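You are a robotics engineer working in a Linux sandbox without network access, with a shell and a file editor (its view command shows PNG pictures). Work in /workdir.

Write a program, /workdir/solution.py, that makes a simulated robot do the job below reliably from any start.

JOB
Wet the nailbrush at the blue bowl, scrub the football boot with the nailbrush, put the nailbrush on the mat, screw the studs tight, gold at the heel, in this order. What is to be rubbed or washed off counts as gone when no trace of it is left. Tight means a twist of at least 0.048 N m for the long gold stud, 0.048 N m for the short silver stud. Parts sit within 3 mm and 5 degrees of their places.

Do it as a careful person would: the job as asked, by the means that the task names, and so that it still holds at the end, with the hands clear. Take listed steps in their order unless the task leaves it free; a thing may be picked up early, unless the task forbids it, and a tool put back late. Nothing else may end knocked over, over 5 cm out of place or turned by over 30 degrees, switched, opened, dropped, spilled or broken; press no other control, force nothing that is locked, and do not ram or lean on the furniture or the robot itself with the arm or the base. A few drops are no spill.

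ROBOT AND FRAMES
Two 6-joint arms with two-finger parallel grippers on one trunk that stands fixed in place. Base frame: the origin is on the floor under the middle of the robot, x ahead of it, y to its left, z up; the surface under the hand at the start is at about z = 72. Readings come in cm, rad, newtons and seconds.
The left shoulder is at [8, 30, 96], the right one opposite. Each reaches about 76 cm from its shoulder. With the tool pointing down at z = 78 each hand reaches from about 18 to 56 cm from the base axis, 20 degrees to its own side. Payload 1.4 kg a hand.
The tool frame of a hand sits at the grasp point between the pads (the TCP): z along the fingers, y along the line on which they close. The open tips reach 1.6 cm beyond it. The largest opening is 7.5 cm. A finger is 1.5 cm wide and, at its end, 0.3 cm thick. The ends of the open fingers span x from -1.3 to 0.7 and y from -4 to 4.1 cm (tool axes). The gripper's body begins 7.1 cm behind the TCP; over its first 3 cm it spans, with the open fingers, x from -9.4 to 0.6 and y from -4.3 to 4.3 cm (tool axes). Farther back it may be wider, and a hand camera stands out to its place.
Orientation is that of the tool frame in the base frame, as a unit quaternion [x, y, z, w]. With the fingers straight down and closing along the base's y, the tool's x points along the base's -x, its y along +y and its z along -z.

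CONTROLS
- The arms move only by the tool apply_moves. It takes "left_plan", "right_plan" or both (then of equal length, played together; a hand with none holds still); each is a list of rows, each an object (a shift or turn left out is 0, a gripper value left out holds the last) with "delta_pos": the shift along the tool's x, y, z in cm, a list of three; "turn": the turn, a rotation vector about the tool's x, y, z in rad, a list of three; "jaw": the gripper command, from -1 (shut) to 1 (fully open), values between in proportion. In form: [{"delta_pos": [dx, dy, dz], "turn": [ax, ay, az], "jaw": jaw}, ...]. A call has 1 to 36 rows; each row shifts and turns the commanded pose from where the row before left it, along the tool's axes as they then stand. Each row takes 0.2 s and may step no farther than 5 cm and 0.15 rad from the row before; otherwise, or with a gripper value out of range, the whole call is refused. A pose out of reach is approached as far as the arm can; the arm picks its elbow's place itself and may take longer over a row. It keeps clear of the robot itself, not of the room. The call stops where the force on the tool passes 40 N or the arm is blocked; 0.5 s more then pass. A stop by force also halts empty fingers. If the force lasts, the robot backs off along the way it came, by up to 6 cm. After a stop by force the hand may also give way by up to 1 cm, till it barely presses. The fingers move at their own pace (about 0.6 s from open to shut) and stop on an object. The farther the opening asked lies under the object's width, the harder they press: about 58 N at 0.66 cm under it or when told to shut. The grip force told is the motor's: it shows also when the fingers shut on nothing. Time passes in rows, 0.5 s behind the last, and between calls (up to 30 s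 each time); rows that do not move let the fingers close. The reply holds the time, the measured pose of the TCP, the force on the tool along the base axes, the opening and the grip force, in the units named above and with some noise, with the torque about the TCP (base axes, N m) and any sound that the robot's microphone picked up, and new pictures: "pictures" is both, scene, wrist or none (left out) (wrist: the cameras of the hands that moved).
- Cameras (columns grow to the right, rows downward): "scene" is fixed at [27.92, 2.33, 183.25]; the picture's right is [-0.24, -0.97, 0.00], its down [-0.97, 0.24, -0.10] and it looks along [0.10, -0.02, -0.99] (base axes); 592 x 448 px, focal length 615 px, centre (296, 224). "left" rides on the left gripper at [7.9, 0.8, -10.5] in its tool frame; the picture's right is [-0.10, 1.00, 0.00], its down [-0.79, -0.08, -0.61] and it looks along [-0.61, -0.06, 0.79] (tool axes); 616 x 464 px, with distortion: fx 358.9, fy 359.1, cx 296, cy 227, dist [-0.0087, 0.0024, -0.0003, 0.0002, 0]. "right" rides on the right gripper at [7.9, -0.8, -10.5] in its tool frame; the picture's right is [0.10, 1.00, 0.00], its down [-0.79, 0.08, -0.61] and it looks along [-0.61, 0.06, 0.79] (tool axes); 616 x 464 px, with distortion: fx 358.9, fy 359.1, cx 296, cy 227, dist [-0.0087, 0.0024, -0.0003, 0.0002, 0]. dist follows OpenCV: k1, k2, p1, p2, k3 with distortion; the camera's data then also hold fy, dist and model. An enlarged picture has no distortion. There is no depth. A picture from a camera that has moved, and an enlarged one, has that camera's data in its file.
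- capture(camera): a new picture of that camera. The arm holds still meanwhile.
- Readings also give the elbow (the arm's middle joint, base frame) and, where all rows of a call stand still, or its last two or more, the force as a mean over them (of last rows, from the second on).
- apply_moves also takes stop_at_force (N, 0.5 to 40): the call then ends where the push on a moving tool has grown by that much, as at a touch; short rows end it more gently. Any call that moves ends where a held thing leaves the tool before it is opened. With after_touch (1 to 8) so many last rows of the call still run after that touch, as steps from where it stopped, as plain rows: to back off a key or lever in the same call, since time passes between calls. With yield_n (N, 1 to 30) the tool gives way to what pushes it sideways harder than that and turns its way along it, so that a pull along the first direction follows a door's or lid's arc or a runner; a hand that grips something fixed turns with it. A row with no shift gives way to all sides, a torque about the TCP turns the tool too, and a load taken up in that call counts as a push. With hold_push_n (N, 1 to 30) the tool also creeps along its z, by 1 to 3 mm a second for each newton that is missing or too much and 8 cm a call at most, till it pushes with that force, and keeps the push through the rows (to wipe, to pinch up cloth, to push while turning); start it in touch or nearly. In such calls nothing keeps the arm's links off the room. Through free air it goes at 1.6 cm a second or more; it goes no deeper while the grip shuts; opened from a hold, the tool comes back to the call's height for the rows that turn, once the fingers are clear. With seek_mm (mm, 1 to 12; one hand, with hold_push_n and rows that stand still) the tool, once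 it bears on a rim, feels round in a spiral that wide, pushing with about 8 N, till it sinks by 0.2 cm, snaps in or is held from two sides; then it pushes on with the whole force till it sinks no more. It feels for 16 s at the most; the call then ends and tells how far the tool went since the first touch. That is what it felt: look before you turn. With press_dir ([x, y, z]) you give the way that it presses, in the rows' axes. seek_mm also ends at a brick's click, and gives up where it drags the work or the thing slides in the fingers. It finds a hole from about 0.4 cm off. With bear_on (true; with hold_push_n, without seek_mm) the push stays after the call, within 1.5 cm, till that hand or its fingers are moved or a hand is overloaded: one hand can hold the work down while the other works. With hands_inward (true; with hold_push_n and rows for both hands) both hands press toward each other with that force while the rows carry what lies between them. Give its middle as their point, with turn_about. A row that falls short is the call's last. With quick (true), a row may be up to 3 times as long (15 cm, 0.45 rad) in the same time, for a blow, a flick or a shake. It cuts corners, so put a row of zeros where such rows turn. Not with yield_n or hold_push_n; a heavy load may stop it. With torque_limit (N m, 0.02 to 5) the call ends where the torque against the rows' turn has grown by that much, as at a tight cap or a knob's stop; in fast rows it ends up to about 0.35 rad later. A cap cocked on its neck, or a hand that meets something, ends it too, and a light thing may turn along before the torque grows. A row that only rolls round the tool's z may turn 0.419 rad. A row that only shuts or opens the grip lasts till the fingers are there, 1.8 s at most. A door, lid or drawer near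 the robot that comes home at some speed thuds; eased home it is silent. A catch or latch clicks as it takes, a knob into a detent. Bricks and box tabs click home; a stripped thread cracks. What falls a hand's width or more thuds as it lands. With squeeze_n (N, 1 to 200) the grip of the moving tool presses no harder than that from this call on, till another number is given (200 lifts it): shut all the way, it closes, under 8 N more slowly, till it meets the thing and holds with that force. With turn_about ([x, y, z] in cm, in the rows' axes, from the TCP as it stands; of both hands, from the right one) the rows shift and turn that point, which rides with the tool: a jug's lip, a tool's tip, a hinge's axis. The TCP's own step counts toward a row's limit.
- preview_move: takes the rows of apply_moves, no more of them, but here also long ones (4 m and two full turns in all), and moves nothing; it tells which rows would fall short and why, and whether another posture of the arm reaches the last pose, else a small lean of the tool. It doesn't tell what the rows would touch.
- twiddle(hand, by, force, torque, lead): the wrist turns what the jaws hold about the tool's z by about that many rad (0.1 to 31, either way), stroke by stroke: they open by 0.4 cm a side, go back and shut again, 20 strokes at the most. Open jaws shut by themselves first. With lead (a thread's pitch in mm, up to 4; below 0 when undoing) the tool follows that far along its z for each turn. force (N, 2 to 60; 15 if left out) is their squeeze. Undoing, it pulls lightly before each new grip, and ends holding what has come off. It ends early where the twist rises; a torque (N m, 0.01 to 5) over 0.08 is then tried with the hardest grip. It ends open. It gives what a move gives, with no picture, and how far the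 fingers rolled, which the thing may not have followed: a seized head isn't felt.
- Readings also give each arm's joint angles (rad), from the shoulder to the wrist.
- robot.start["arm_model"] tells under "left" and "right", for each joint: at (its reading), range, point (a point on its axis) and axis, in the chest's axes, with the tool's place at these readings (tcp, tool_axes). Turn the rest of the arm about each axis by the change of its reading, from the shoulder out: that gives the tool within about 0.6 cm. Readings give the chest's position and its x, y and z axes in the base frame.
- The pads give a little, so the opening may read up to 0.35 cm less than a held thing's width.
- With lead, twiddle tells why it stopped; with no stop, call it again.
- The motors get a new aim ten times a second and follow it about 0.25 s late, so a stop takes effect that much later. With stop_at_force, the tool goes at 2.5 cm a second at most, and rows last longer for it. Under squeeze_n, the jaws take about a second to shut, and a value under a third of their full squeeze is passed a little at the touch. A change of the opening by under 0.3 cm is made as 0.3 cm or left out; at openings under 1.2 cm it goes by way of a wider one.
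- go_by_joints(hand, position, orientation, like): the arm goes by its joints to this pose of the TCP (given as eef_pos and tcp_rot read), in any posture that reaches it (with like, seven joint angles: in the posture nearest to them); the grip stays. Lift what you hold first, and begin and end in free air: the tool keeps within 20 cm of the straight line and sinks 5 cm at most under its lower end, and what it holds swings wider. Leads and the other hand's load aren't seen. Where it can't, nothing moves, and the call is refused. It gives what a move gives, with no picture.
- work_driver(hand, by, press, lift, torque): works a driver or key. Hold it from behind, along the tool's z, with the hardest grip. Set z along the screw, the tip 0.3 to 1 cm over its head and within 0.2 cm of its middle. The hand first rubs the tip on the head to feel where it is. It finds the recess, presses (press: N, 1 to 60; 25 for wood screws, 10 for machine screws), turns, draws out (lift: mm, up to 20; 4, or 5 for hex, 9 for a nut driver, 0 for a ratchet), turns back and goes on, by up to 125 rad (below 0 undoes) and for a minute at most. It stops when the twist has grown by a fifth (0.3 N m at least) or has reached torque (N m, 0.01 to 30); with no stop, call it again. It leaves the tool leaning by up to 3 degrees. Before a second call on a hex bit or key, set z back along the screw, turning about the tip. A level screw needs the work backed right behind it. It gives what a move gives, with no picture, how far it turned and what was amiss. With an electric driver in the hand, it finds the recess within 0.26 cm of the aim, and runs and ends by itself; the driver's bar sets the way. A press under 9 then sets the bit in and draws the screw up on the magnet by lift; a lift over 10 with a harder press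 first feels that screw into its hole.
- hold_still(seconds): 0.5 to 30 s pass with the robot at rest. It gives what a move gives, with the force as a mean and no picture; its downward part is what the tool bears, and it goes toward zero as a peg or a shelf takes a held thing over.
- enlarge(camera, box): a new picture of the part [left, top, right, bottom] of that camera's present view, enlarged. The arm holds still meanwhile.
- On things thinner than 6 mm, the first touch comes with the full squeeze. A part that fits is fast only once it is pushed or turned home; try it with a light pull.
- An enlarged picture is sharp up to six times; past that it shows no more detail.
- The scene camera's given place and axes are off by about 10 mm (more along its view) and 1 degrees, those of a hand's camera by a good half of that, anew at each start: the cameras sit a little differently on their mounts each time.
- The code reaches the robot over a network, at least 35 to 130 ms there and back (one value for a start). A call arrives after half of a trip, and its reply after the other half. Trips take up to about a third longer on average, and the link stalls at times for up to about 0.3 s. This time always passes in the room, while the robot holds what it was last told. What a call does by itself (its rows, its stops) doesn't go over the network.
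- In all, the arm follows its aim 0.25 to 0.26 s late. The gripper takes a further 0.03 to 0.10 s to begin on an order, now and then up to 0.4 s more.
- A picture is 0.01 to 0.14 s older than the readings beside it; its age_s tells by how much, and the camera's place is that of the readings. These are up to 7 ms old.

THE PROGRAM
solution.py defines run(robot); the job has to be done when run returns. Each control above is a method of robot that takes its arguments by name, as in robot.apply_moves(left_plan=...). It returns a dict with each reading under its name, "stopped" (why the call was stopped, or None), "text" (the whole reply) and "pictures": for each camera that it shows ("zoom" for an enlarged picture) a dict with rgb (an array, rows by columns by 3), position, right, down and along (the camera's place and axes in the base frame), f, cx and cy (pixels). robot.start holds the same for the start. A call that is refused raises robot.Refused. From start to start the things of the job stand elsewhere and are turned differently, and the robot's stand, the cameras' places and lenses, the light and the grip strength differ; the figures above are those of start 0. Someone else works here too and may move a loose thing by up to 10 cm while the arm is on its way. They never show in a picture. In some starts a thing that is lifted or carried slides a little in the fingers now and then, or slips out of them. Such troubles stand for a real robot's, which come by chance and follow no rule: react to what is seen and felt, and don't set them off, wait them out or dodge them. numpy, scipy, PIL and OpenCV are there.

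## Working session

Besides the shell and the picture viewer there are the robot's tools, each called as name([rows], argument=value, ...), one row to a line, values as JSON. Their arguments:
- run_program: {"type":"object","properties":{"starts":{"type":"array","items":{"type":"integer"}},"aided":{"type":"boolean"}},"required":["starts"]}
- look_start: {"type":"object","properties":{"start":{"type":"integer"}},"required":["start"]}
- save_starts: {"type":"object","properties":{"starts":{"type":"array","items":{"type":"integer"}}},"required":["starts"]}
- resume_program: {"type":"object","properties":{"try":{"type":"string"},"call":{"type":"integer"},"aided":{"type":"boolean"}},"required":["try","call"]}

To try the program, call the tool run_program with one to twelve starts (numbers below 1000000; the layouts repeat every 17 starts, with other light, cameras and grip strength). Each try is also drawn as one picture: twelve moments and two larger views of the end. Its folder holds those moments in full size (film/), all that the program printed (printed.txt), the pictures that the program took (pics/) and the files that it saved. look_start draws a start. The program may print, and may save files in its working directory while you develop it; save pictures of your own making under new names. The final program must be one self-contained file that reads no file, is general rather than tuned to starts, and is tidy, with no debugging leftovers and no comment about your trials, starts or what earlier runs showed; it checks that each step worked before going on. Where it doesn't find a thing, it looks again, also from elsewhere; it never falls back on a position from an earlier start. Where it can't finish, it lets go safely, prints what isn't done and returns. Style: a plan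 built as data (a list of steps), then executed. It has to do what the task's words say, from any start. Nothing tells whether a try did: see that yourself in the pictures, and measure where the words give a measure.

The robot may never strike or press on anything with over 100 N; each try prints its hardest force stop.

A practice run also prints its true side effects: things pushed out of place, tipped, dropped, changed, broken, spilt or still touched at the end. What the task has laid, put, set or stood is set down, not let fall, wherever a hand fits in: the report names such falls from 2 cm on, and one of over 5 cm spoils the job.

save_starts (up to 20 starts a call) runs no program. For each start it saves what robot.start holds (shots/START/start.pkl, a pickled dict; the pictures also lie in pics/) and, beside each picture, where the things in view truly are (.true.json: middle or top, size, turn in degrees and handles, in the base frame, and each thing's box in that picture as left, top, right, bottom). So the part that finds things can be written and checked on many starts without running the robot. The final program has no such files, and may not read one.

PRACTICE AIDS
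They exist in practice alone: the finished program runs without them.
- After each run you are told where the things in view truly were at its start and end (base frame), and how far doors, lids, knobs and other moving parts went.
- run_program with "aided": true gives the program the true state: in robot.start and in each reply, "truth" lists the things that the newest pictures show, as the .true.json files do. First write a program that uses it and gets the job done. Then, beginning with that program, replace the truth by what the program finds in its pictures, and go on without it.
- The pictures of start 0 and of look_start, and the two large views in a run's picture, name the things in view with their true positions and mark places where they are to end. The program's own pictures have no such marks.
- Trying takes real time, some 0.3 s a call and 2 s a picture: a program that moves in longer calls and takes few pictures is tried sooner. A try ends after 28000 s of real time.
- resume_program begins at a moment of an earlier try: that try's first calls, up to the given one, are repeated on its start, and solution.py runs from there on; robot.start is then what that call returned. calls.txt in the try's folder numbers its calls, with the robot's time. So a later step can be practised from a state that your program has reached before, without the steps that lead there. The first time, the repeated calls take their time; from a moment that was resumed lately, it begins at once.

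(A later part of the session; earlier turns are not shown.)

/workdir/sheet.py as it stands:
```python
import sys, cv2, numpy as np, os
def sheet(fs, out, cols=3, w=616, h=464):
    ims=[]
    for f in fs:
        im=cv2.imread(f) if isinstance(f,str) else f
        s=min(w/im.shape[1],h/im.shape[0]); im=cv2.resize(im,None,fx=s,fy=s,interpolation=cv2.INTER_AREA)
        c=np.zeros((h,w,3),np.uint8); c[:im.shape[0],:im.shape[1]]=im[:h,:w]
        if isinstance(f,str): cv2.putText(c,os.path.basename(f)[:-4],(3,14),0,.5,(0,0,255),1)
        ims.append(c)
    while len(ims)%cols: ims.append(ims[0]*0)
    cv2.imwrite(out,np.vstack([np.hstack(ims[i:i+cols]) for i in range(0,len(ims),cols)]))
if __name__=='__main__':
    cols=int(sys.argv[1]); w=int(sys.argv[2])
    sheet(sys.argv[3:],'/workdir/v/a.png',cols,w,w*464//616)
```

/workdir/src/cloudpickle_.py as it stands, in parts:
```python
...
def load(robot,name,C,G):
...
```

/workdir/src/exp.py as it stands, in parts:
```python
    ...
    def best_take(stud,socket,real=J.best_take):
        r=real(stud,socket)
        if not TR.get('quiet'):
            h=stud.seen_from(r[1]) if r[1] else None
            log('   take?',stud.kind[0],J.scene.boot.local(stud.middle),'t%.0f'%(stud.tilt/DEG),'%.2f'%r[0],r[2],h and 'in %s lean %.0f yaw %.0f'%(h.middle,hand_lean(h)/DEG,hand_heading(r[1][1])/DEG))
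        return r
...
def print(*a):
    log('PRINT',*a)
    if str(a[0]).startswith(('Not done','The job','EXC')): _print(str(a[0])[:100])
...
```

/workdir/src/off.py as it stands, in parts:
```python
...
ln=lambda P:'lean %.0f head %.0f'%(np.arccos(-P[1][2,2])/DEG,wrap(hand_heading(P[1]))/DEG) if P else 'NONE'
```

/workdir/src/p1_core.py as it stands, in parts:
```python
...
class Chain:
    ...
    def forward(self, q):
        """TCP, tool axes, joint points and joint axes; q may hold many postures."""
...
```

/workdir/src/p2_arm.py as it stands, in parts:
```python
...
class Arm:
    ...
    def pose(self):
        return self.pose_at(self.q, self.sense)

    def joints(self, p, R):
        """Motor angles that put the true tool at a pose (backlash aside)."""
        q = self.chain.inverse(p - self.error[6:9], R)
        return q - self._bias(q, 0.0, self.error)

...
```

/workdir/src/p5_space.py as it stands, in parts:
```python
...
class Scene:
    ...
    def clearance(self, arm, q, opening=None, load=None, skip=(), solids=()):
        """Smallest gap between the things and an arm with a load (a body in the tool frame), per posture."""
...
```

View /workdir/v/a.png

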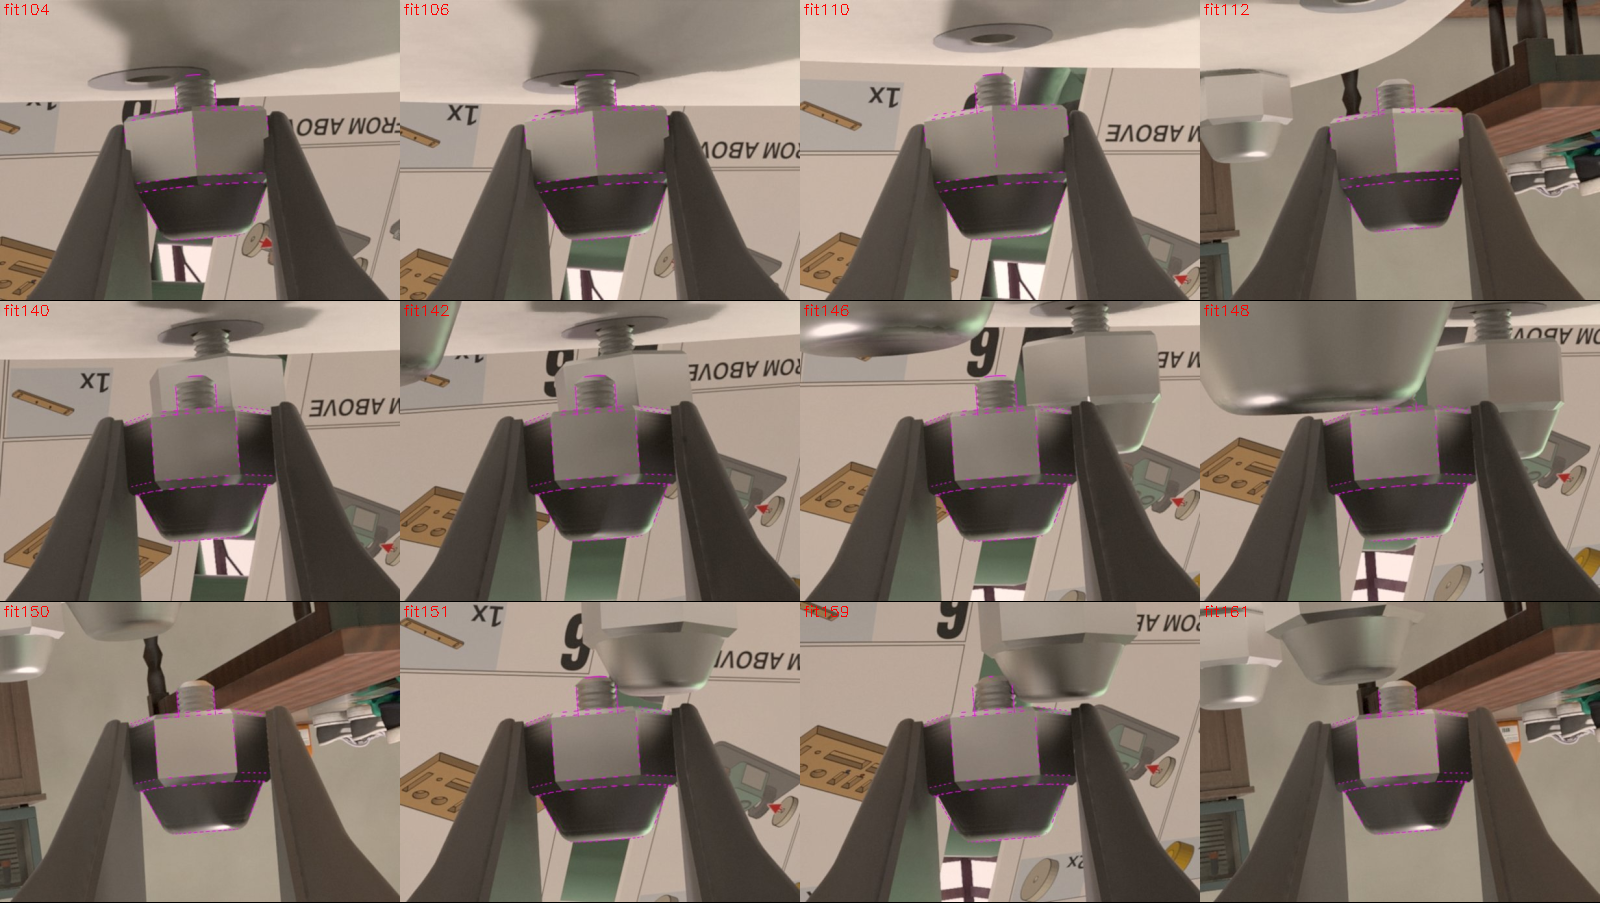

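```bash
cd /workdir; cat runs/028_start111/log.txt | sed -n '/t1127 #641/,/t1150 #665/p' | cut -c1-200; grep -h 'TROUBLE\|BUG\|FAILED\|  ! ' runs/028_start{107,108,109,112,113,114,116,118}/log.txt | cut -c1-150 | sed 's/    ! [0-9]* //; s/row [0-9]*/row N/' | sort | uniq -c | sort -rn | head -30
```

```text
t1127 #641 survey
   exa 113 g 0.38 mid [43.37 20.35 73.78] t0 y-11 in [-5.56  4.78 16.15] lean -9 | old stud [43.1, 19.2, 74.1] y49.0 t0
   exa 114 g 0.42 mid [41.39 13.   72.67] t8 y-4 in [-1.91 -1.79 17.79] lean -16 | old stud [40.9, 11.9, 73.2] y-125.0 t0
   exa 115 s 0.34 mid [45.09 15.46 73.81] t90 y-83 in [-5.91 -0.4  16.04] lean -99 | ver stud [44.7, 14.3, 73.7] y96.0 t90
   exa 116 s 0.16 mid [59.23 27.76 87.08] t38 y-159 in [-21.91  -2.51  15.39] lean -9 | ver stud [63.5, 11.2, 87.4] y48.0 t0
   exa 117 s 0.15 mid [54.66 22.94 87.73] t45 y114 in [-16.21  -2.31  11.91] lean 69 | ver stud [63.5, 11.2, 87.4] y48.0 t0
   exa 118 s 0.15 mid [59.78 23.   87.91] t30 y-89 in [-19.39  -6.08  13.26] lean 0 | ver stud [63.5, 11.2, 87.4] y48.0 t0
   exa 119 s 0.23 mid [ 43.15 -15.04  73.43] t180 y-165 in [ -0.16 -20.18  17.38] lean -163 | old stud [40.9, 11.9, 73.2] y-125.0 t0
   exa 120 s 0.13 mid [56.54 26.24 86.83] t32 y19 in [-1.31  1.22  6.85] lean 30 | ver stud [63.5, 11.2, 87.4] y48.0 t0
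   exa 121 s 0.16 mid [55.04 21.25 87.52] t117 y-43 in [-5.01 -2.49  7.27] lean -118 | ver stud [63.5, 11.2, 87.4] y48.0 t0
   exa 122 s 0.28 mid [68.05 28.8  87.86] t32 y-46 in [-4.76 12.54  6.89] lean 48 | ver stud [63.5, 11.2, 87.4] y48.0 t0
   exa 123 s 0.31 mid [64.23 12.57 87.24] t0 y49 in [-16.4    1.37  11.13] lean 17 | ver stud [63.5, 11.2, 87.4] y48.0 t0
   exa 124 s 0.31 mid [64.22 12.59 87.25] t0 y-11 in [-16.38   1.38  11.12] lean 17 | ver stud [63.5, 11.2, 87.4] y48.0 t0
   exa 125 s 0.18 mid [65.21  6.6  87.62] t176 y177 in [-21.96  -0.64  12.46] lean -159 | ver stud [62.7, 5.4, 86.9] y-167.0 t0
   take? s [-15.47   0.3  -12.65] t90 7.45 3.1 in [0.22 0.   1.32] lean -40 yaw 7
   take? s [  7.77  13.13 -12.59] t32 inf None None
t1150 #665 take_stud 3.1
      8 apply_moves stopped in row N (left hand): the torque grew by the amount asked; the commanded pose is now the measured one stopped in row 6 (
      6 apply_moves stopped in row N (left hand): the torque grew by the amount asked; the commanded pose is now the measured one stopped in row 3 (
      6 apply_moves stopped in row N (left hand): the torque grew by the amount asked; the commanded pose is now the measured one stopped in row 1
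      5 apply_moves stopped in row N (left hand): the torque grew by the amount asked; the commanded pose is now the measured one stopped in row 7 (
      3 apply_moves stopped in row N (left hand): the torque grew by the amount asked; the commanded pose is now the measured one stopped in row 15
      3 apply_moves None the left forearm leant on something, up to 8 N
      3 apply_moves None the left forearm leant on something, up to 15 N
      2 apply_moves stopped in row N (left hand): the torque grew by the amount asked; the commanded pose is now the measured one stopped in row 8 (
      2 apply_moves stopped in row N (left hand): the torque grew by the amount asked; the commanded pose is now the measured one stopped in row 6 
      2 apply_moves stopped in row N (left hand): the torque grew by the amount asked; the commanded pose is now the measured one stopped in row 4 (
      2 apply_moves stopped in row N (left hand): the torque grew by the amount asked; the commanded pose is now the measured one stopped in row 4 
      2 apply_moves stopped in row N (left hand): the torque grew by the amount asked; the commanded pose is now the measured one stopped in row 14
      2 apply_moves stopped in row N (left hand): the torque grew by the amount asked; the commanded pose is now the measured one stopped in row 11
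      2 apply_moves stopped in row N (left hand): the torque grew by the amount asked; the commanded pose is now the measured one stopped in row 10
      2 apply_moves None the left forearm leant on something, up to 9 N
      2 apply_moves None the left forearm leant on something, up to 5 N
      2 apply_moves None the left forearm leant on something, up to 27 N
      2 apply_moves None the left forearm leant on something, up to 10 N
      1 apply_moves stopped in row N (right hand): the held thing left the tool; the commanded pose is now the measured one stopped in row 4 (right h
      1 apply_moves stopped in row N (left hand): the torque grew by the amount asked; the commanded pose is now the measured one stopped in row 7 
      1 apply_moves stopped in row N (left hand): the torque grew by the amount asked; the commanded pose is now the measured one stopped in row 5 (
      1 apply_moves stopped in row N (left hand): the torque grew by the amount asked; the commanded pose is now the measured one stopped in row 5 
      1 apply_moves stopped in row N (left hand): the torque grew by the amount asked; the commanded pose is now the measured one stopped in row 17
      1 apply_moves stopped in row N (left hand): the torque grew by the amount asked; the commanded pose is now the measured one stopped in row 12
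      1 apply_moves stopped in row N (left hand): the held thing left the tool; the commanded pose is now the measured one stopped in row 5 (left ha
      1 apply_moves stopped in row N (left hand): the held thing left the tool; the commanded pose is now the measured one stopped in row 4 (left ha
      1 apply_moves stopped in row N (left hand): the held thing left the tool; the commanded pose is now the measured one stopped in row 3 (left ha
      1 apply_moves stopped in row N (left hand): the held thing left the tool; the commanded pose is now the measured one stopped in row 2 (left ha
      1 apply_moves stopped in row N (left hand): the held thing left the tool; the commanded pose is now the measured one stopped in row 2 (left h
      1 apply_moves stopped in row N (left hand): the held thing left the tool; the commanded pose is now the measured one stopped in row 16 (left
```

```bash
cd /workdir; cat src/p4_stud.py
```

```text
# ---------------------------------------------------------------- a stud and its outline

FLATS = 1.7                               # across the flats
CORNER = FLATS / np.sqrt(3)
HEX = np.array([0, 0.05, 0.8, 0.9])        # heights of the underside, the flats' two ends and the cone's foot
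HEX_RADII = np.array([0.94, CORNER, CORNER, 0.88])
PIN, PIN_RADIUS = 0.5, 0.245
CONES = {"gold": np.array([0.8, 0.36, 1.9, 0.21]),      # foot radius, tip radius, height, rounding
         "silver": np.array([0.8, 0.4, 1.5, 0.19])}
WASHER = (0.29, 0.754)                     # radii of a socket's hole and rim
HEX_NORMALS = level((np.arange(6) + 0.5) * np.pi / 3)


class Body:
    """A rigid thing of known shape; `score` tells how well its edges were last seen."""

    CENTRE = np.zeros(3)

    def __init__(self, p, R):
        self.p, self.R, self.score = np.array(p, float), R, 0.0

    @property
    def axis(self):
        return self.R[:, 2]

    @property
    def middle(self):
        return self.p + self.R @ self.CENTRE

    @property
    def tilt(self):
        return np.arccos(np.clip(self.axis[2], -1, 1))

    def placed(self, p, R):
        twin = copy.copy(self)
        twin.p, twin.R = p, R
        return twin

    def carried(self, pose):
        return self.placed(pose[0] + pose[1] @ self.p, pose[1] @ self.R)

    def holder(self, body):
        """Pose of a tool that holds this body (given in the tool's frame) where another one is."""
        R = body.R @ self.R.T
        return body.p - R @ self.p, R

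    def seen_from(self, pose):
        return self.placed((self.p - pose[0]) @ pose[1], pose[1].T @ self.R)


class Rings(Body):
    """Circles round one axis."""

    def __init__(self, p, radii):
        super().__init__(p, np.eye(3))
        self.radii = radii

    def edges(self, eye):
        around = level(np.arange(48) * np.pi / 24) @ self.R.T
        along = np.cross(self.axis, around)
        length = np.linalg.norm(np.cross(along, unit(eye - self.p)), axis=1) * np.pi / 24
        return (np.vstack([self.p + around * r for r in self.radii]), np.vstack([along] * len(self.radii)),
                np.concatenate([length * r for r in self.radii]))


class Stud(Body):
    """p is the middle of the hexagon's underside, z runs up the cone, x to a corner."""

    CENTRE = np.array([0, 0, 0.425])

    def __init__(self, kind, p, R):
        super().__init__(p, R)
        self.kind, self.sureness = kind, 0.0        # the score of the pictures that gave its distance

    @property
    def tip(self):
        return self.p - PIN * self.axis

    def solid(self):
        normals = np.vstack([HEX_NORMALS, UP, -UP]) @ self.R.T
        return normals, normals @ self.p + np.r_[[FLATS / 2] * 6, CONES[self.kind][2], 0] + 0.05

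    def spheres(self):
        return np.c_[self.p + np.outer([-0.25, 0.4, CONES[self.kind][2] - 0.55], self.axis), [0.25, 1.0, 0.6]]

    def hull(self):
        _, tip, height, rounding = CONES[self.kind]
        ring = level(np.arange(12) * np.pi / 6)
        return self.p + np.vstack([ring[::2] * CORNER, ring[::2] * CORNER + HEX[2] * UP, ring * PIN_RADIUS - PIN * UP,
                                   ring * (tip + rounding) + (height - 0.06) * UP]) @ self.R.T

    def edges(self, eye, count=6):
        """Points, directions and lengths of the edges that show from a viewpoint."""
        foot, tip, height, rounding = CONES[self.kind]
        eye = (eye - self.p) @ self.R
        t = ((np.arange(count) + 0.5) / count)[:, None]
        parts = []

        def segment(a, b, worth=1.0):
            parts.append((a + (0.08 + 0.84 * t) * (b - a), np.tile(unit(b - a), (count, 1)),
                          np.full(count, worth * np.linalg.norm(b - a) / count)))

        def arc(points, around, radius, keep, worth=1.0):
            parts.append((points[keep], np.cross(UP, around)[keep],
                          np.full(keep.sum(), worth * 2 * np.pi * radius / len(around))))

        corners = level(np.arange(7) * np.pi / 3)
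        rings = [corners * radius + z * UP for radius, z in zip(HEX_RADII, HEX)]
        facing = [np.full(6, eye[2] < 0)]
        for low, high in zip(rings, rings[1:]):
            facing.append((np.cross(low[1:] - low[:-1], (high - low)[:-1]) * (eye - low[:-1])).sum(1) > 0)
        facing.append(np.full(6, eye[2] > HEX[3]))
        for i in range(6):
            if facing[2][i] or facing[2][i - 1]:
                segment(rings[1][i], rings[2][i])
            for k, ring in enumerate(rings):
                if facing[k][i] or facing[k + 1][i]:
                    segment(ring[i], ring[i + 1], 0.5 if facing[k][i] and facing[k + 1][i] and k != 2 else 1.0)

        slope = np.arctan2(foot - tip - rounding, height - rounding - HEX[3])
        bend = tip * np.array([1, 0, 0]) + (height - rounding) * UP
        around = level((np.arange(5 * count) + 0.5) * 2 * np.pi / (5 * count))
        ray = unit(eye - HEX[3] * UP)
        away, side = np.hypot(*ray[:2]) + 1e-9, heading(ray)
        cosine = -np.tan(slope) * ray[2] / away
        for sign in (-1, 1):
            if abs(cosine) < 1:
                out = level(side + sign * np.arccos(cosine))
                segment(out * foot + HEX[3] * UP,
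                        out * (tip + rounding * np.cos(slope)) + (bend[2] + rounding * np.sin(slope)) * UP)
            out = level(side + sign * np.pi / 2) * PIN_RADIUS
            segment(out, out - (PIN - 0.06) * UP)
        rise = np.arctan(-(around @ ray) / (ray[2] + 1e-9))[:, None]
        arc(around * (tip + rounding * np.cos(rise)) + UP * (bend[2] + rounding * np.sin(rise)),
            around, tip + rounding, rise[:, 0] > slope)
        arc(around * foot + HEX[3] * UP, around, foot, (around @ ray) * np.cos(slope) + ray[2] * np.sin(slope) > 0.1, 0.5)
        arc(around * (PIN_RADIUS - 0.03) - (PIN - 0.02) * UP, around, PIN_RADIUS, (around @ ray) * ray[2] > 0.05)

        points, along, length = (np.concatenate(x) for x in zip(*parts))
        sides = around[::max(1, count // 3)] * np.cos(slope) + UP * np.sin(slope)
        body = (np.vstack([HEX_NORMALS, UP, -UP]), np.r_[[FLATS / 2] * 6, HEX[2], -HEX[1]] - 0.02)
        cone = (np.vstack([sides, UP, -UP]),
                np.r_[[foot * np.cos(slope) + HEX[3] * np.sin(slope)] * len(sides), height - 0.06, -HEX[2]] - 0.05)
        keep = ~hidden(points, eye, body) & ~hidden(points, eye, cone)
        length = length * np.linalg.norm(np.cross(along, ray), axis=1)
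        return self.p + points[keep] @ self.R.T, along[keep] @ self.R.T, length[keep]


class Sketch:
    """A close picture prepared for finding edges near a point; further `solids` may hide parts of it."""

    def __init__(self, view, point, solids=()):
        self.view, self.solids = view, solids
        self.scale = view.scale(point)
        self.tone = np.log(view.rgb.astype(np.float32) + 14)
        self.blurred = {}

    def image(self, blur):
        if blur not in self.blurred:
            self.blurred[blur] = cv2.GaussianBlur(self.tone, (0, 0), max(0.7, blur * self.scale))
        return self.blurred[blur]

    def visible(self, points):
        return self.view.shows(points, self.solids)

    def offsets(self, points, along, reach):
        """Across each edge: its direction, how far the nearest clear edge lies, and how clear that is."""
        across = unit(np.cross(points - self.view.p, along))
        s = np.linspace(-1.2, 1.2, 25) * reach
        strip = points[:, None, None] + s[:, None, None] * across[:, None, None] \
            + np.array([-0.05, 0, 0.05])[:, None] * along[:, None, None]
        at = self.view.pixels(strip).reshape(len(points), -1, 2).astype(np.float32)
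        tone = cv2.remap(self.image(reach / 10), at[..., 0], at[..., 1], cv2.INTER_LINEAR, borderMode=cv2.BORDER_REPLICATE)
        tone = tone.reshape(len(points), 25, 3, 3)
        jump = np.linalg.norm((tone[:, 4:] - tone[:, :-4]).mean(2), axis=2)
        peak = (jump[:, 1:-1] >= jump[:, :-2]) & (jump[:, 1:-1] >= jump[:, 2:])
        clear = jump[:, 1:-1] / (jump[:, 1:-1] + 0.2) * peak
        i = (clear * np.exp(-0.8 * (s[3:-3] / reach) ** 2)).argmax(1)
        rows = np.arange(len(points))
        a, b, c = (jump[rows, i + k] for k in range(3))
        fine = np.clip(0.5 * (a - c) / np.minimum(a - 2 * b + c, -1e-6), -0.5, 0.5)
        return across, s[3:-3][i] + fine * (s[1] - s[0]), clear[rows, i]


def refine(guess, sketches, reaches=(0.25, 0.25, 0.15, 0.15, 0.08, 0.08, 0.05, 0.05), loose=(0.3, 0.3), fixed=(0, 0, 0)):
    """Move a body's model onto the edges in the pictures, but not along the direction `fixed`.

    `loose` is the doubt (cm, rad) of the guess, in its own axes."""
    body = guess.placed(guess.p, guess.R)
    prior = block_diag(*[guess.R / np.square(doubt) @ guess.R.T for doubt in loose])
    prior[:3, :3] += 1e6 * np.outer(fixed, fixed)
    for reach in reaches:
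        H = prior
        g = prior @ np.r_[guess.middle - body.middle, to_vector(guess.R @ body.R.T)]
        support = total = 0.0
        for sketch in sketches:
            points, along, length = body.edges(sketch.view.p)
            keep = sketch.visible(points)
            if keep.sum() > 5:
                across, offset, clear = sketch.offsets(points[keep], along[keep], reach)
                fit = length[keep] * clear / (1 + (offset / (0.35 * reach)) ** 2)
                J = np.hstack([across, np.cross(points[keep] - body.middle, across)])
                weight = fit * 60 / reach ** 2
                H, g = H + (J.T * weight) @ J, g + (J.T * weight) @ offset
                support, total = support + fit.sum(), total + length[keep].sum()
        step = np.linalg.solve(H, g)
        middle, body.R = body.middle + step[:3], from_vector(step[3:]) @ body.R
        body.p = middle - body.R @ body.CENTRE
    body.score = support / (total + 2.0)
    return body


def search(guess, sketches, shifts=(0,), tilts=(0,), loose=(0.5, 0.2), reach=0.12, fixed=(0, 0, 0)):
    """The best of many fits, begun at shifts (cm) across the view and at tilts (rad) toward the camera."""
    across = sketches[0].view.R
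    starts = []
    for right, down, tilt in itertools.product(shifts[::2], shifts, tilts):
        R = spin(across[:, 0], tilt) @ guess.R
        starts.append(guess.placed(guess.middle + across @ [right, down, 0] - R @ guess.CENTRE, R))
    rough = sorted((refine(s, sketches, (reach, reach, 0.06), loose, fixed) for s in starts), key=lambda s: -s.score)
    return max((refine(s, sketches, (0.06, 0.05, 0.05, 0.04, 0.04), loose, fixed) for s in rough[:3]), key=lambda s: s.score)


def resting_poses(kind):
    """The ways in which a stud can lie on level ground, at every heading."""
    on_cone = 109 if kind == "gold" else 120
    for tilt, roll, span in ((0, 0, 60), (180, 0, 60), (35, 0, 360), (42, 30, 360), (90, 30, 360),
                             (on_cone, 30, 360), (on_cone + 7, 0, 360)):
        for yaw in np.arange(0, span, 15):
            stud = Stud(kind, np.zeros(3), spin(UP, yaw * DEG) @ spin((0, 1, 0), tilt * DEG) @ spin(UP, roll * DEG))
            stud.p = -stud.middle * [1, 1, 0] - stud.hull()[:, 2].min() * UP
            yield stud


def recognise(sketch, guesses, span=0.9, keep=8):
    """The guesses that fit a picture best, each slid across the view by up to `span` cm."""
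    view, grid = sketch.view, 16.0
    shrink = grid / sketch.scale
    tone = cv2.resize(sketch.image(0.025), None, fx=shrink * 2, fy=shrink * 2, interpolation=cv2.INTER_AREA)
    gx, gy = cv2.Sobel(tone, -1, 1, 0) / 4, cv2.Sobel(tone, -1, 0, 1) / 4
    maps, reach = [], int(span * grid)
    for angle in np.arange(12) * np.pi / 12:
        across = np.linalg.norm(gy * np.cos(angle) - gx * np.sin(angle), axis=2)
        along = np.linalg.norm(gx * np.cos(angle) + gy * np.sin(angle), axis=2)
        clear = np.clip(across - 1.5 * along, 0, None)
        clear = cv2.dilate(cv2.blur(clear / (clear + 0.15), (3, 3)), np.ones((3, 3)))
        maps.append(np.pad(cv2.resize(clear, None, fx=0.5, fy=0.5, interpolation=cv2.INTER_AREA), reach))
    windows = np.lib.stride_tricks.sliding_window_view(np.array(maps), (2 * reach + 1,) * 2, (1, 2))
    found = []
    for stud in guesses:
        points, along, length = stud.edges(view.p, 4)
        at = view.pixels(points)
        bins = np.round(heading(view.pixels(points + 0.05 * along) - at) * 12 / np.pi).astype(int) % 12
        u, v = np.clip(np.round((at + 0.5) * shrink - 0.5).astype(int), 0, np.array(windows.shape[2:0:-1]) - 1).T
        length = length * sketch.visible(points)
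        score = np.tensordot(length, windows[bins, v, u], 1) / (length.sum() + 4)
        row, column = np.unravel_index(score.argmax(), score.shape)
        moved = stud.placed(stud.p + view.R[:, :2] @ [column - reach, row - reach] / grid, stud.R)
        moved.score = score.max()
        found.append(moved)
    return sorted(found, key=lambda s: -s.score)[:keep]
```

```bash
cd /workdir; grep -c 'leant' runs/028_start*/log.txt | tr '\n' ' '; for s in 105 107 108 109 111 112 113 114 116 118; do grep -B3 'leant' runs/028_start$s/log.txt | grep -v '^--' | cut -c1-170 | head -24; done | head -70
```

```text
runs/028_start104/log.txt:0 runs/028_start105/log.txt:0 runs/028_start107/log.txt:0 runs/028_start108/log.txt:0 runs/028_start109/log.txt:0 runs/028_start111/log.txt:0 runs/028_start112/log.txt:0 runs/028_start113/log.txt:0 runs/028_start114/log.txt:16 runs/028_start115/log.txt:0 runs/028_start116/log.txt:0 runs/028_start118/log.txt:0    take? s [-21.56  -3.42 -13.35] t176 7.59 3.1 in [ 0.22 -0.    1.32] lean 163 yaw -30
t1387 #684 take_stud 3.1
   exa 114 s 0.36 mid [33.45 15.18 72.86] t177 y-151 in [-0.99  0.19  3.78] lean 167 | ver stud [33.7, 15.8, 73.0] y-149.0 t180
    ! 690 apply_moves None the left forearm leant on something, up to 15 N
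    ! 691 apply_moves None the left forearm leant on something, up to 15 N
    ! 692 apply_moves None the left forearm leant on something, up to 15 N
    ! 693 apply_moves None the left forearm leant on something, up to 27 N
    ! 694 apply_moves None the left forearm leant on something, up to 27 N
   see 115 s 0.38 mid [33.41 15.12 72.92] t179 y-150 in [-0.81  0.15  3.41] lean 161 | ver stud [33.7, 15.8, 73.0] y-149.0 t180
    ! 696 apply_moves None the left forearm leant on something, up to 9 N
    ! 697 apply_moves None the left forearm leant on something, up to 5 N
    ! 698 apply_moves None the left forearm leant on something, up to 5 N
    ! 699 apply_moves None the left forearm leant on something, up to 4 N
   see 116 s 0.42 mid [33.4  15.07 72.95] t178 y-151 in [-0.18  0.08  1.68] lean 164 | ver stud [33.7, 15.8, 73.0] y-149.0 t180
    ! 701 apply_moves None the left forearm leant on something, up to 8 N
    ! 702 apply_moves None the left forearm leant on something, up to 8 N
    ! 703 apply_moves None the left forearm leant on something, up to 9 N
    ! 704 apply_moves None the left forearm leant on something, up to 8 N
   see 117 s 0.40 mid [33.4  15.12 72.99] t177 y-151 in [-0.34  0.13  1.74] lean 163 | ver stud [33.7, 15.8, 73.0] y-149.0 t180
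    ! 706 apply_moves None the left forearm leant on something, up to 10 N
    ! 707 apply_moves None the left forearm leant on something, up to 10 N
    ! 708 apply_moves None the left forearm leant on something, up to 11 N
```

```bash
cd /workdir; grep -A22 't1387 #684' runs/028_start114/log.txt | tail -1; grep -A42 't1387 #684' runs/028_start114/log.txt | tail -22 | cut -c1-200; grep FROZEN runs/028_start114/log.txt | tr '\n' ' '; grep -l leant runs/*/log.txt
```

```text
   see 119 s 0.46 mid [33.39 15.12 73.15] t178 y-151 in [-0.17 -0.01  0.85] lean 161 | ver stud [33.7, 15.8, 73.0] y-149.0 t180
   see 118 s 0.49 mid [33.4  15.17 73.14] t178 y-151 in [-0.17  0.22  0.77] lean 161 | ver stud [33.7, 15.8, 73.0] y-149.0 t180
   see 119 s 0.46 mid [33.39 15.12 73.15] t178 y-151 in [-0.17 -0.01  0.85] lean 161 | ver stud [33.7, 15.8, 73.0] y-149.0 t180
   see 120 s 0.42 mid [33.38 15.15 73.15] t178 y-151 in [0.28 0.04 1.43] lean 163 | ver stud [33.7, 15.8, 73.0] y-149.0 t180
    taken t1426 at [33.47 15.12 73.24] yaw -32.7 open 1.59 grip 38.5 F [-1.54  0.94  0.41] M [-0.04, -0.05, 0.03]  
   see 121 s 0.28 mid [33.51 15.18 76.03] t172 y-150 in [0.24 0.01 1.42] lean 153 | ver stud [33.7, 15.7, 75.9] y-151.0 t180
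   lay [-16.    18.   -12.46] t120
t1428 #724 lay_stud
   see 122 s 0.35 mid [38.7  36.66 76.17] t129 y-88 in [0.09 0.02 1.7 ] lean 160 | ver stud [38.3, 36.9, 76.4] y-93.0 t131
   take? s [-15.91  18.15 -12.46] t120 6.52 3.1 in [0.22 0.   1.32] lean 105 yaw 11
t1442 #731 take_stud 3.1
   exa 123 s 0.42 mid [38.67 37.07 73.9 ] t121 y-102 in [0.12 0.43 4.11] lean 109 | ver stud [38.8, 37.5, 73.8] y-101.0 t120
   take? s [-16.51  18.51 -12.47] t121 7.13 3.1 in [0.22 0.   1.32] lean 111 yaw -12
t1448 #736 take_stud 3.1
   exa 124 s 0.44 mid [38.71 37.07 73.84] t121 y-102 in [-0.47  0.08  3.66] lean 110 | ver stud [38.8, 37.5, 73.8] y-101.0 t120
   see 125 s 0.54 mid [38.75 37.11 73.9 ] t120 y-102 in [0.22 0.04 1.33] lean 111 | ver stud [38.8, 37.5, 73.8] y-101.0 t120
   see 126 s 0.55 mid [38.72 37.12 73.89] t121 y-102 in [ 0.21 -0.04  1.34] lean 111 | ver stud [38.8, 37.5, 73.8] y-101.0 t120
    taken t1465 at [38.74 37.13 73.9 ] yaw -12.7 open 1.81 grip 36.6 F [0.53 0.32 0.09] M [-0.02, 0.04, 0.0]  
   see 127 s 0.44 mid [38.84 37.01 76.72] t120 y-103 in [0.19 0.   1.32] lean 110 | ver stud [38.9, 37.5, 76.7] y-102.0 t119
   lay [-16.    18.   -12.65] t90
t1467 #753 lay_stud
   see 128 s 0.43 mid [38.9  36.45 76.07] t91 y-48 in [ 0.18 -0.    1.33] lean 110 | ver stud [38.8, 36.9, 76.2] y-48.0 t91
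   take? s [-15.96  18.05 -12.65] t90 6.62 3.1 in [-0.15  0.    1.35] lean 60 yaw 41
FROZEN state01.pkl at call 5 FROZEN state02.pkl at call 17 FROZEN state03.pkl at call 33 FROZEN state04.pkl at call 61 FROZEN state05.pkl at call 158 FROZEN state06.pkl at call 173 FROZEN state07.pkl at call 190 FROZEN state08.pkl at call 367 FROZEN state09.pkl at call 531 FROZEN state10.pkl at call 684 FROZEN state11.pkl at call 947 FROZEN state12.pkl at call 1129 FROZEN state13.pkl at call 1297 FROZEN state14.pkl at call 1298 FROZEN state15.pkl at call 1305 FROZEN state16.pkl at call 1306 runs/028_start114/log.txt
```

```bash
cd /workdir; cat > /tmp/t3.py <<'E'
exec(open('/workdir/src/off.py').read()); import cloudpickle_ as cp
J=cp.load(None,'/workdir/runs/028_start114/state10.pkl',Worker,globals()); sc=J.scene; arm=J.left
st=[s for s in sc.studs if s.tilt>2.5][0]
d,g,o=J.best_take(st,3); q=arm.joints(*g); print(d,g[0],ln(g),q,arm.chain.range.T)
p,R,P,A=arm.chain.forward(q+arm.error[:6]); print(P+arm.error[6:9]); print(sc.boot.p,J.right.pose()[0])
print(sc.clearance(arm,q[None],3.1,skip=(st,)))
E
python3 /tmp/t3.py; python3 sheet.py 3 592 runs/028_start114/film/0[678]*.png
```

```text
7.593651838726044 [33.84 14.99 74.27] lean 15 head -30 [ 0.48  0.9   1.6   0.91  1.57 -0.06] [[-2.58 -1.54  0.03 -1.54  0.03 -2.06]
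 [ 3.02  2.06  3.05  1.54  3.11  2.06]]
[[  6.02  30.01  91.86]
 [  7.79  29.08  95.95]
 [ 26.08  19.47 112.37]
 [ 43.33  10.41  96.33]
 [ 44.99   9.55  88.16]
 [ 40.74  11.63  85.79]]
[54.93 18.35 86.4 ] [ 15.98 -58.13  98.88]
[0.37]
```

View /workdir/v/a.png

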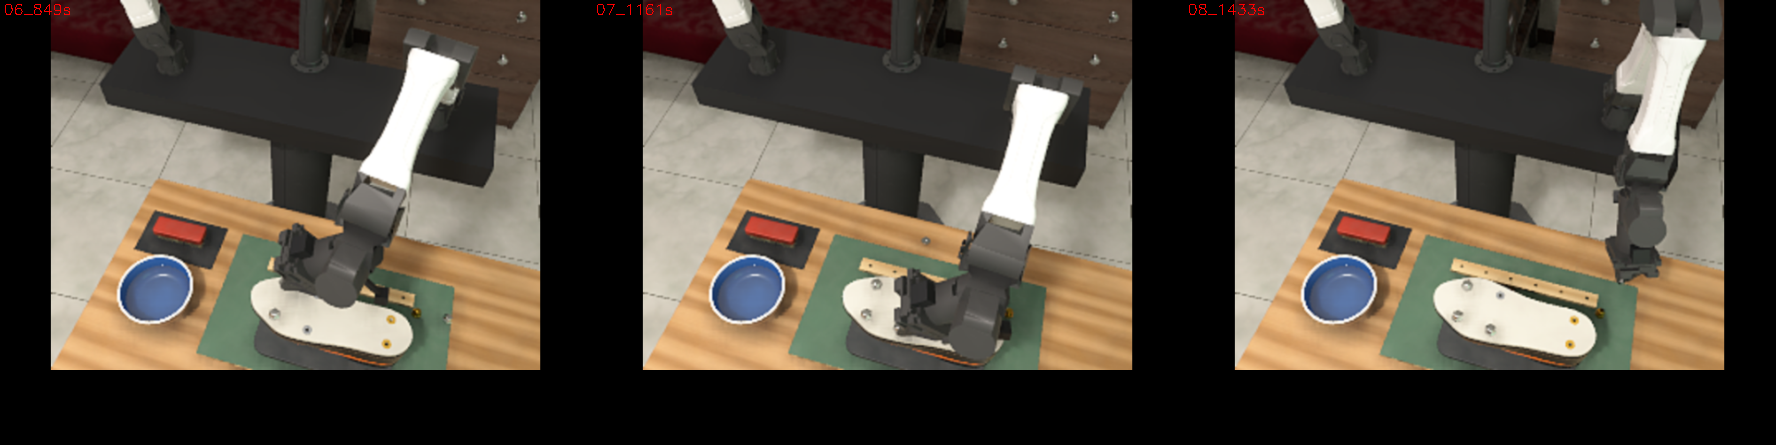

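```bash
cd /workdir; for s in 105 107 108 109 111 112 113 114 116 118; do echo == $s; grep 'TROUBLE\|BUG\|heard' runs/028_start$s/log.txt | cut -c1-220 | sed 's/; the commanded pose is now the measured one//' | uniq | head -8; done
```

```text
== 105
TROUBLE Stopped('stopped in row 12 (left hand): the held thing left the tool') ['screw_in:390', 'run_down:377', 'turn:339', 'follow:208', 'send:189']
TROUBLE Trouble('there is no free way for the left arm') ['screw_in:386', 'fetch:231', 'take_stud:163', 'travel:167', 'route:159']
TROUBLE Trouble('there is no free way for the left arm') ['screw_in:388', 'start_thread:247', 'travel:167', 'route:159']
TROUBLE Trouble('there is no free way for the left arm') ['screw_in:386', 'fetch:220', 'lay_stud:201', 'travel:167', 'route:159']
TROUBLE Trouble('there is no free way for the left arm') ['screw_in:388', 'start_thread:247', 'travel:167', 'route:159']
TROUBLE Trouble('there is no free way for the left arm') ['screw_in:386', 'fetch:220', 'lay_stud:201', 'travel:167', 'route:159']
TROUBLE Trouble('there is no free way for the left arm') ['<lambda>:32', 'lay_stud:201', 'travel:167', 'route:159']
TROUBLE Trouble('there is no free way for the left arm') ['withdraw:47', 'park:29', 'travel:167', 'route:159']
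== 107
== 108
TROUBLE Stopped('stopped in row 4 (right hand): the held thing left the tool') ['wet_brush:307', 'hold_brush:285', 'pick_brush:277', 'take_brush:222', 'rise:230', 'follow:208',
TROUBLE Trouble('the stud is not where it was') ['screw_in:386', 'fetch:231', 'take_stud:169']
TROUBLE Stopped('stopped in row 12 (left hand): the held thing left the tool') ['screw_in:390', 'run_down:377', 'turn:339', 'follow:208', 'send:189']
== 109
TROUBLE Trouble('there is no free way for the left arm') ['screw_in:386', 'fetch:231', 'take_stud:163', 'travel:167', 'route:159']
== 111
TROUBLE Stopped('stopped in row 13 (left hand): the held thing left the tool') ['screw_in:388', 'start_thread:262', 'follow:208', 'send:189']
TROUBLE Trouble('the stud left the hand') ['screw_in:386', 'fetch:217', 'feel_stud:148']
    ! 803 apply_moves None heard: thud
TROUBLE Trouble('the stud does not stand in its socket') ['screw_in:390', 'run_down:368']
TROUBLE Trouble('no silver stud can be taken') ['screw_in:386', 'fetch:230']
== 112
== 113
== 114
TROUBLE Trouble('the brush has slid in the fingers') ['scrub:374', 'scrub_round:359']
== 116
== 118
TROUBLE Trouble('the right arm cannot reach there') ['wet_brush:307', 'hold_brush:298', 'set_brush:245', 'line:217', 'follow:207', 'aims:197']
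```

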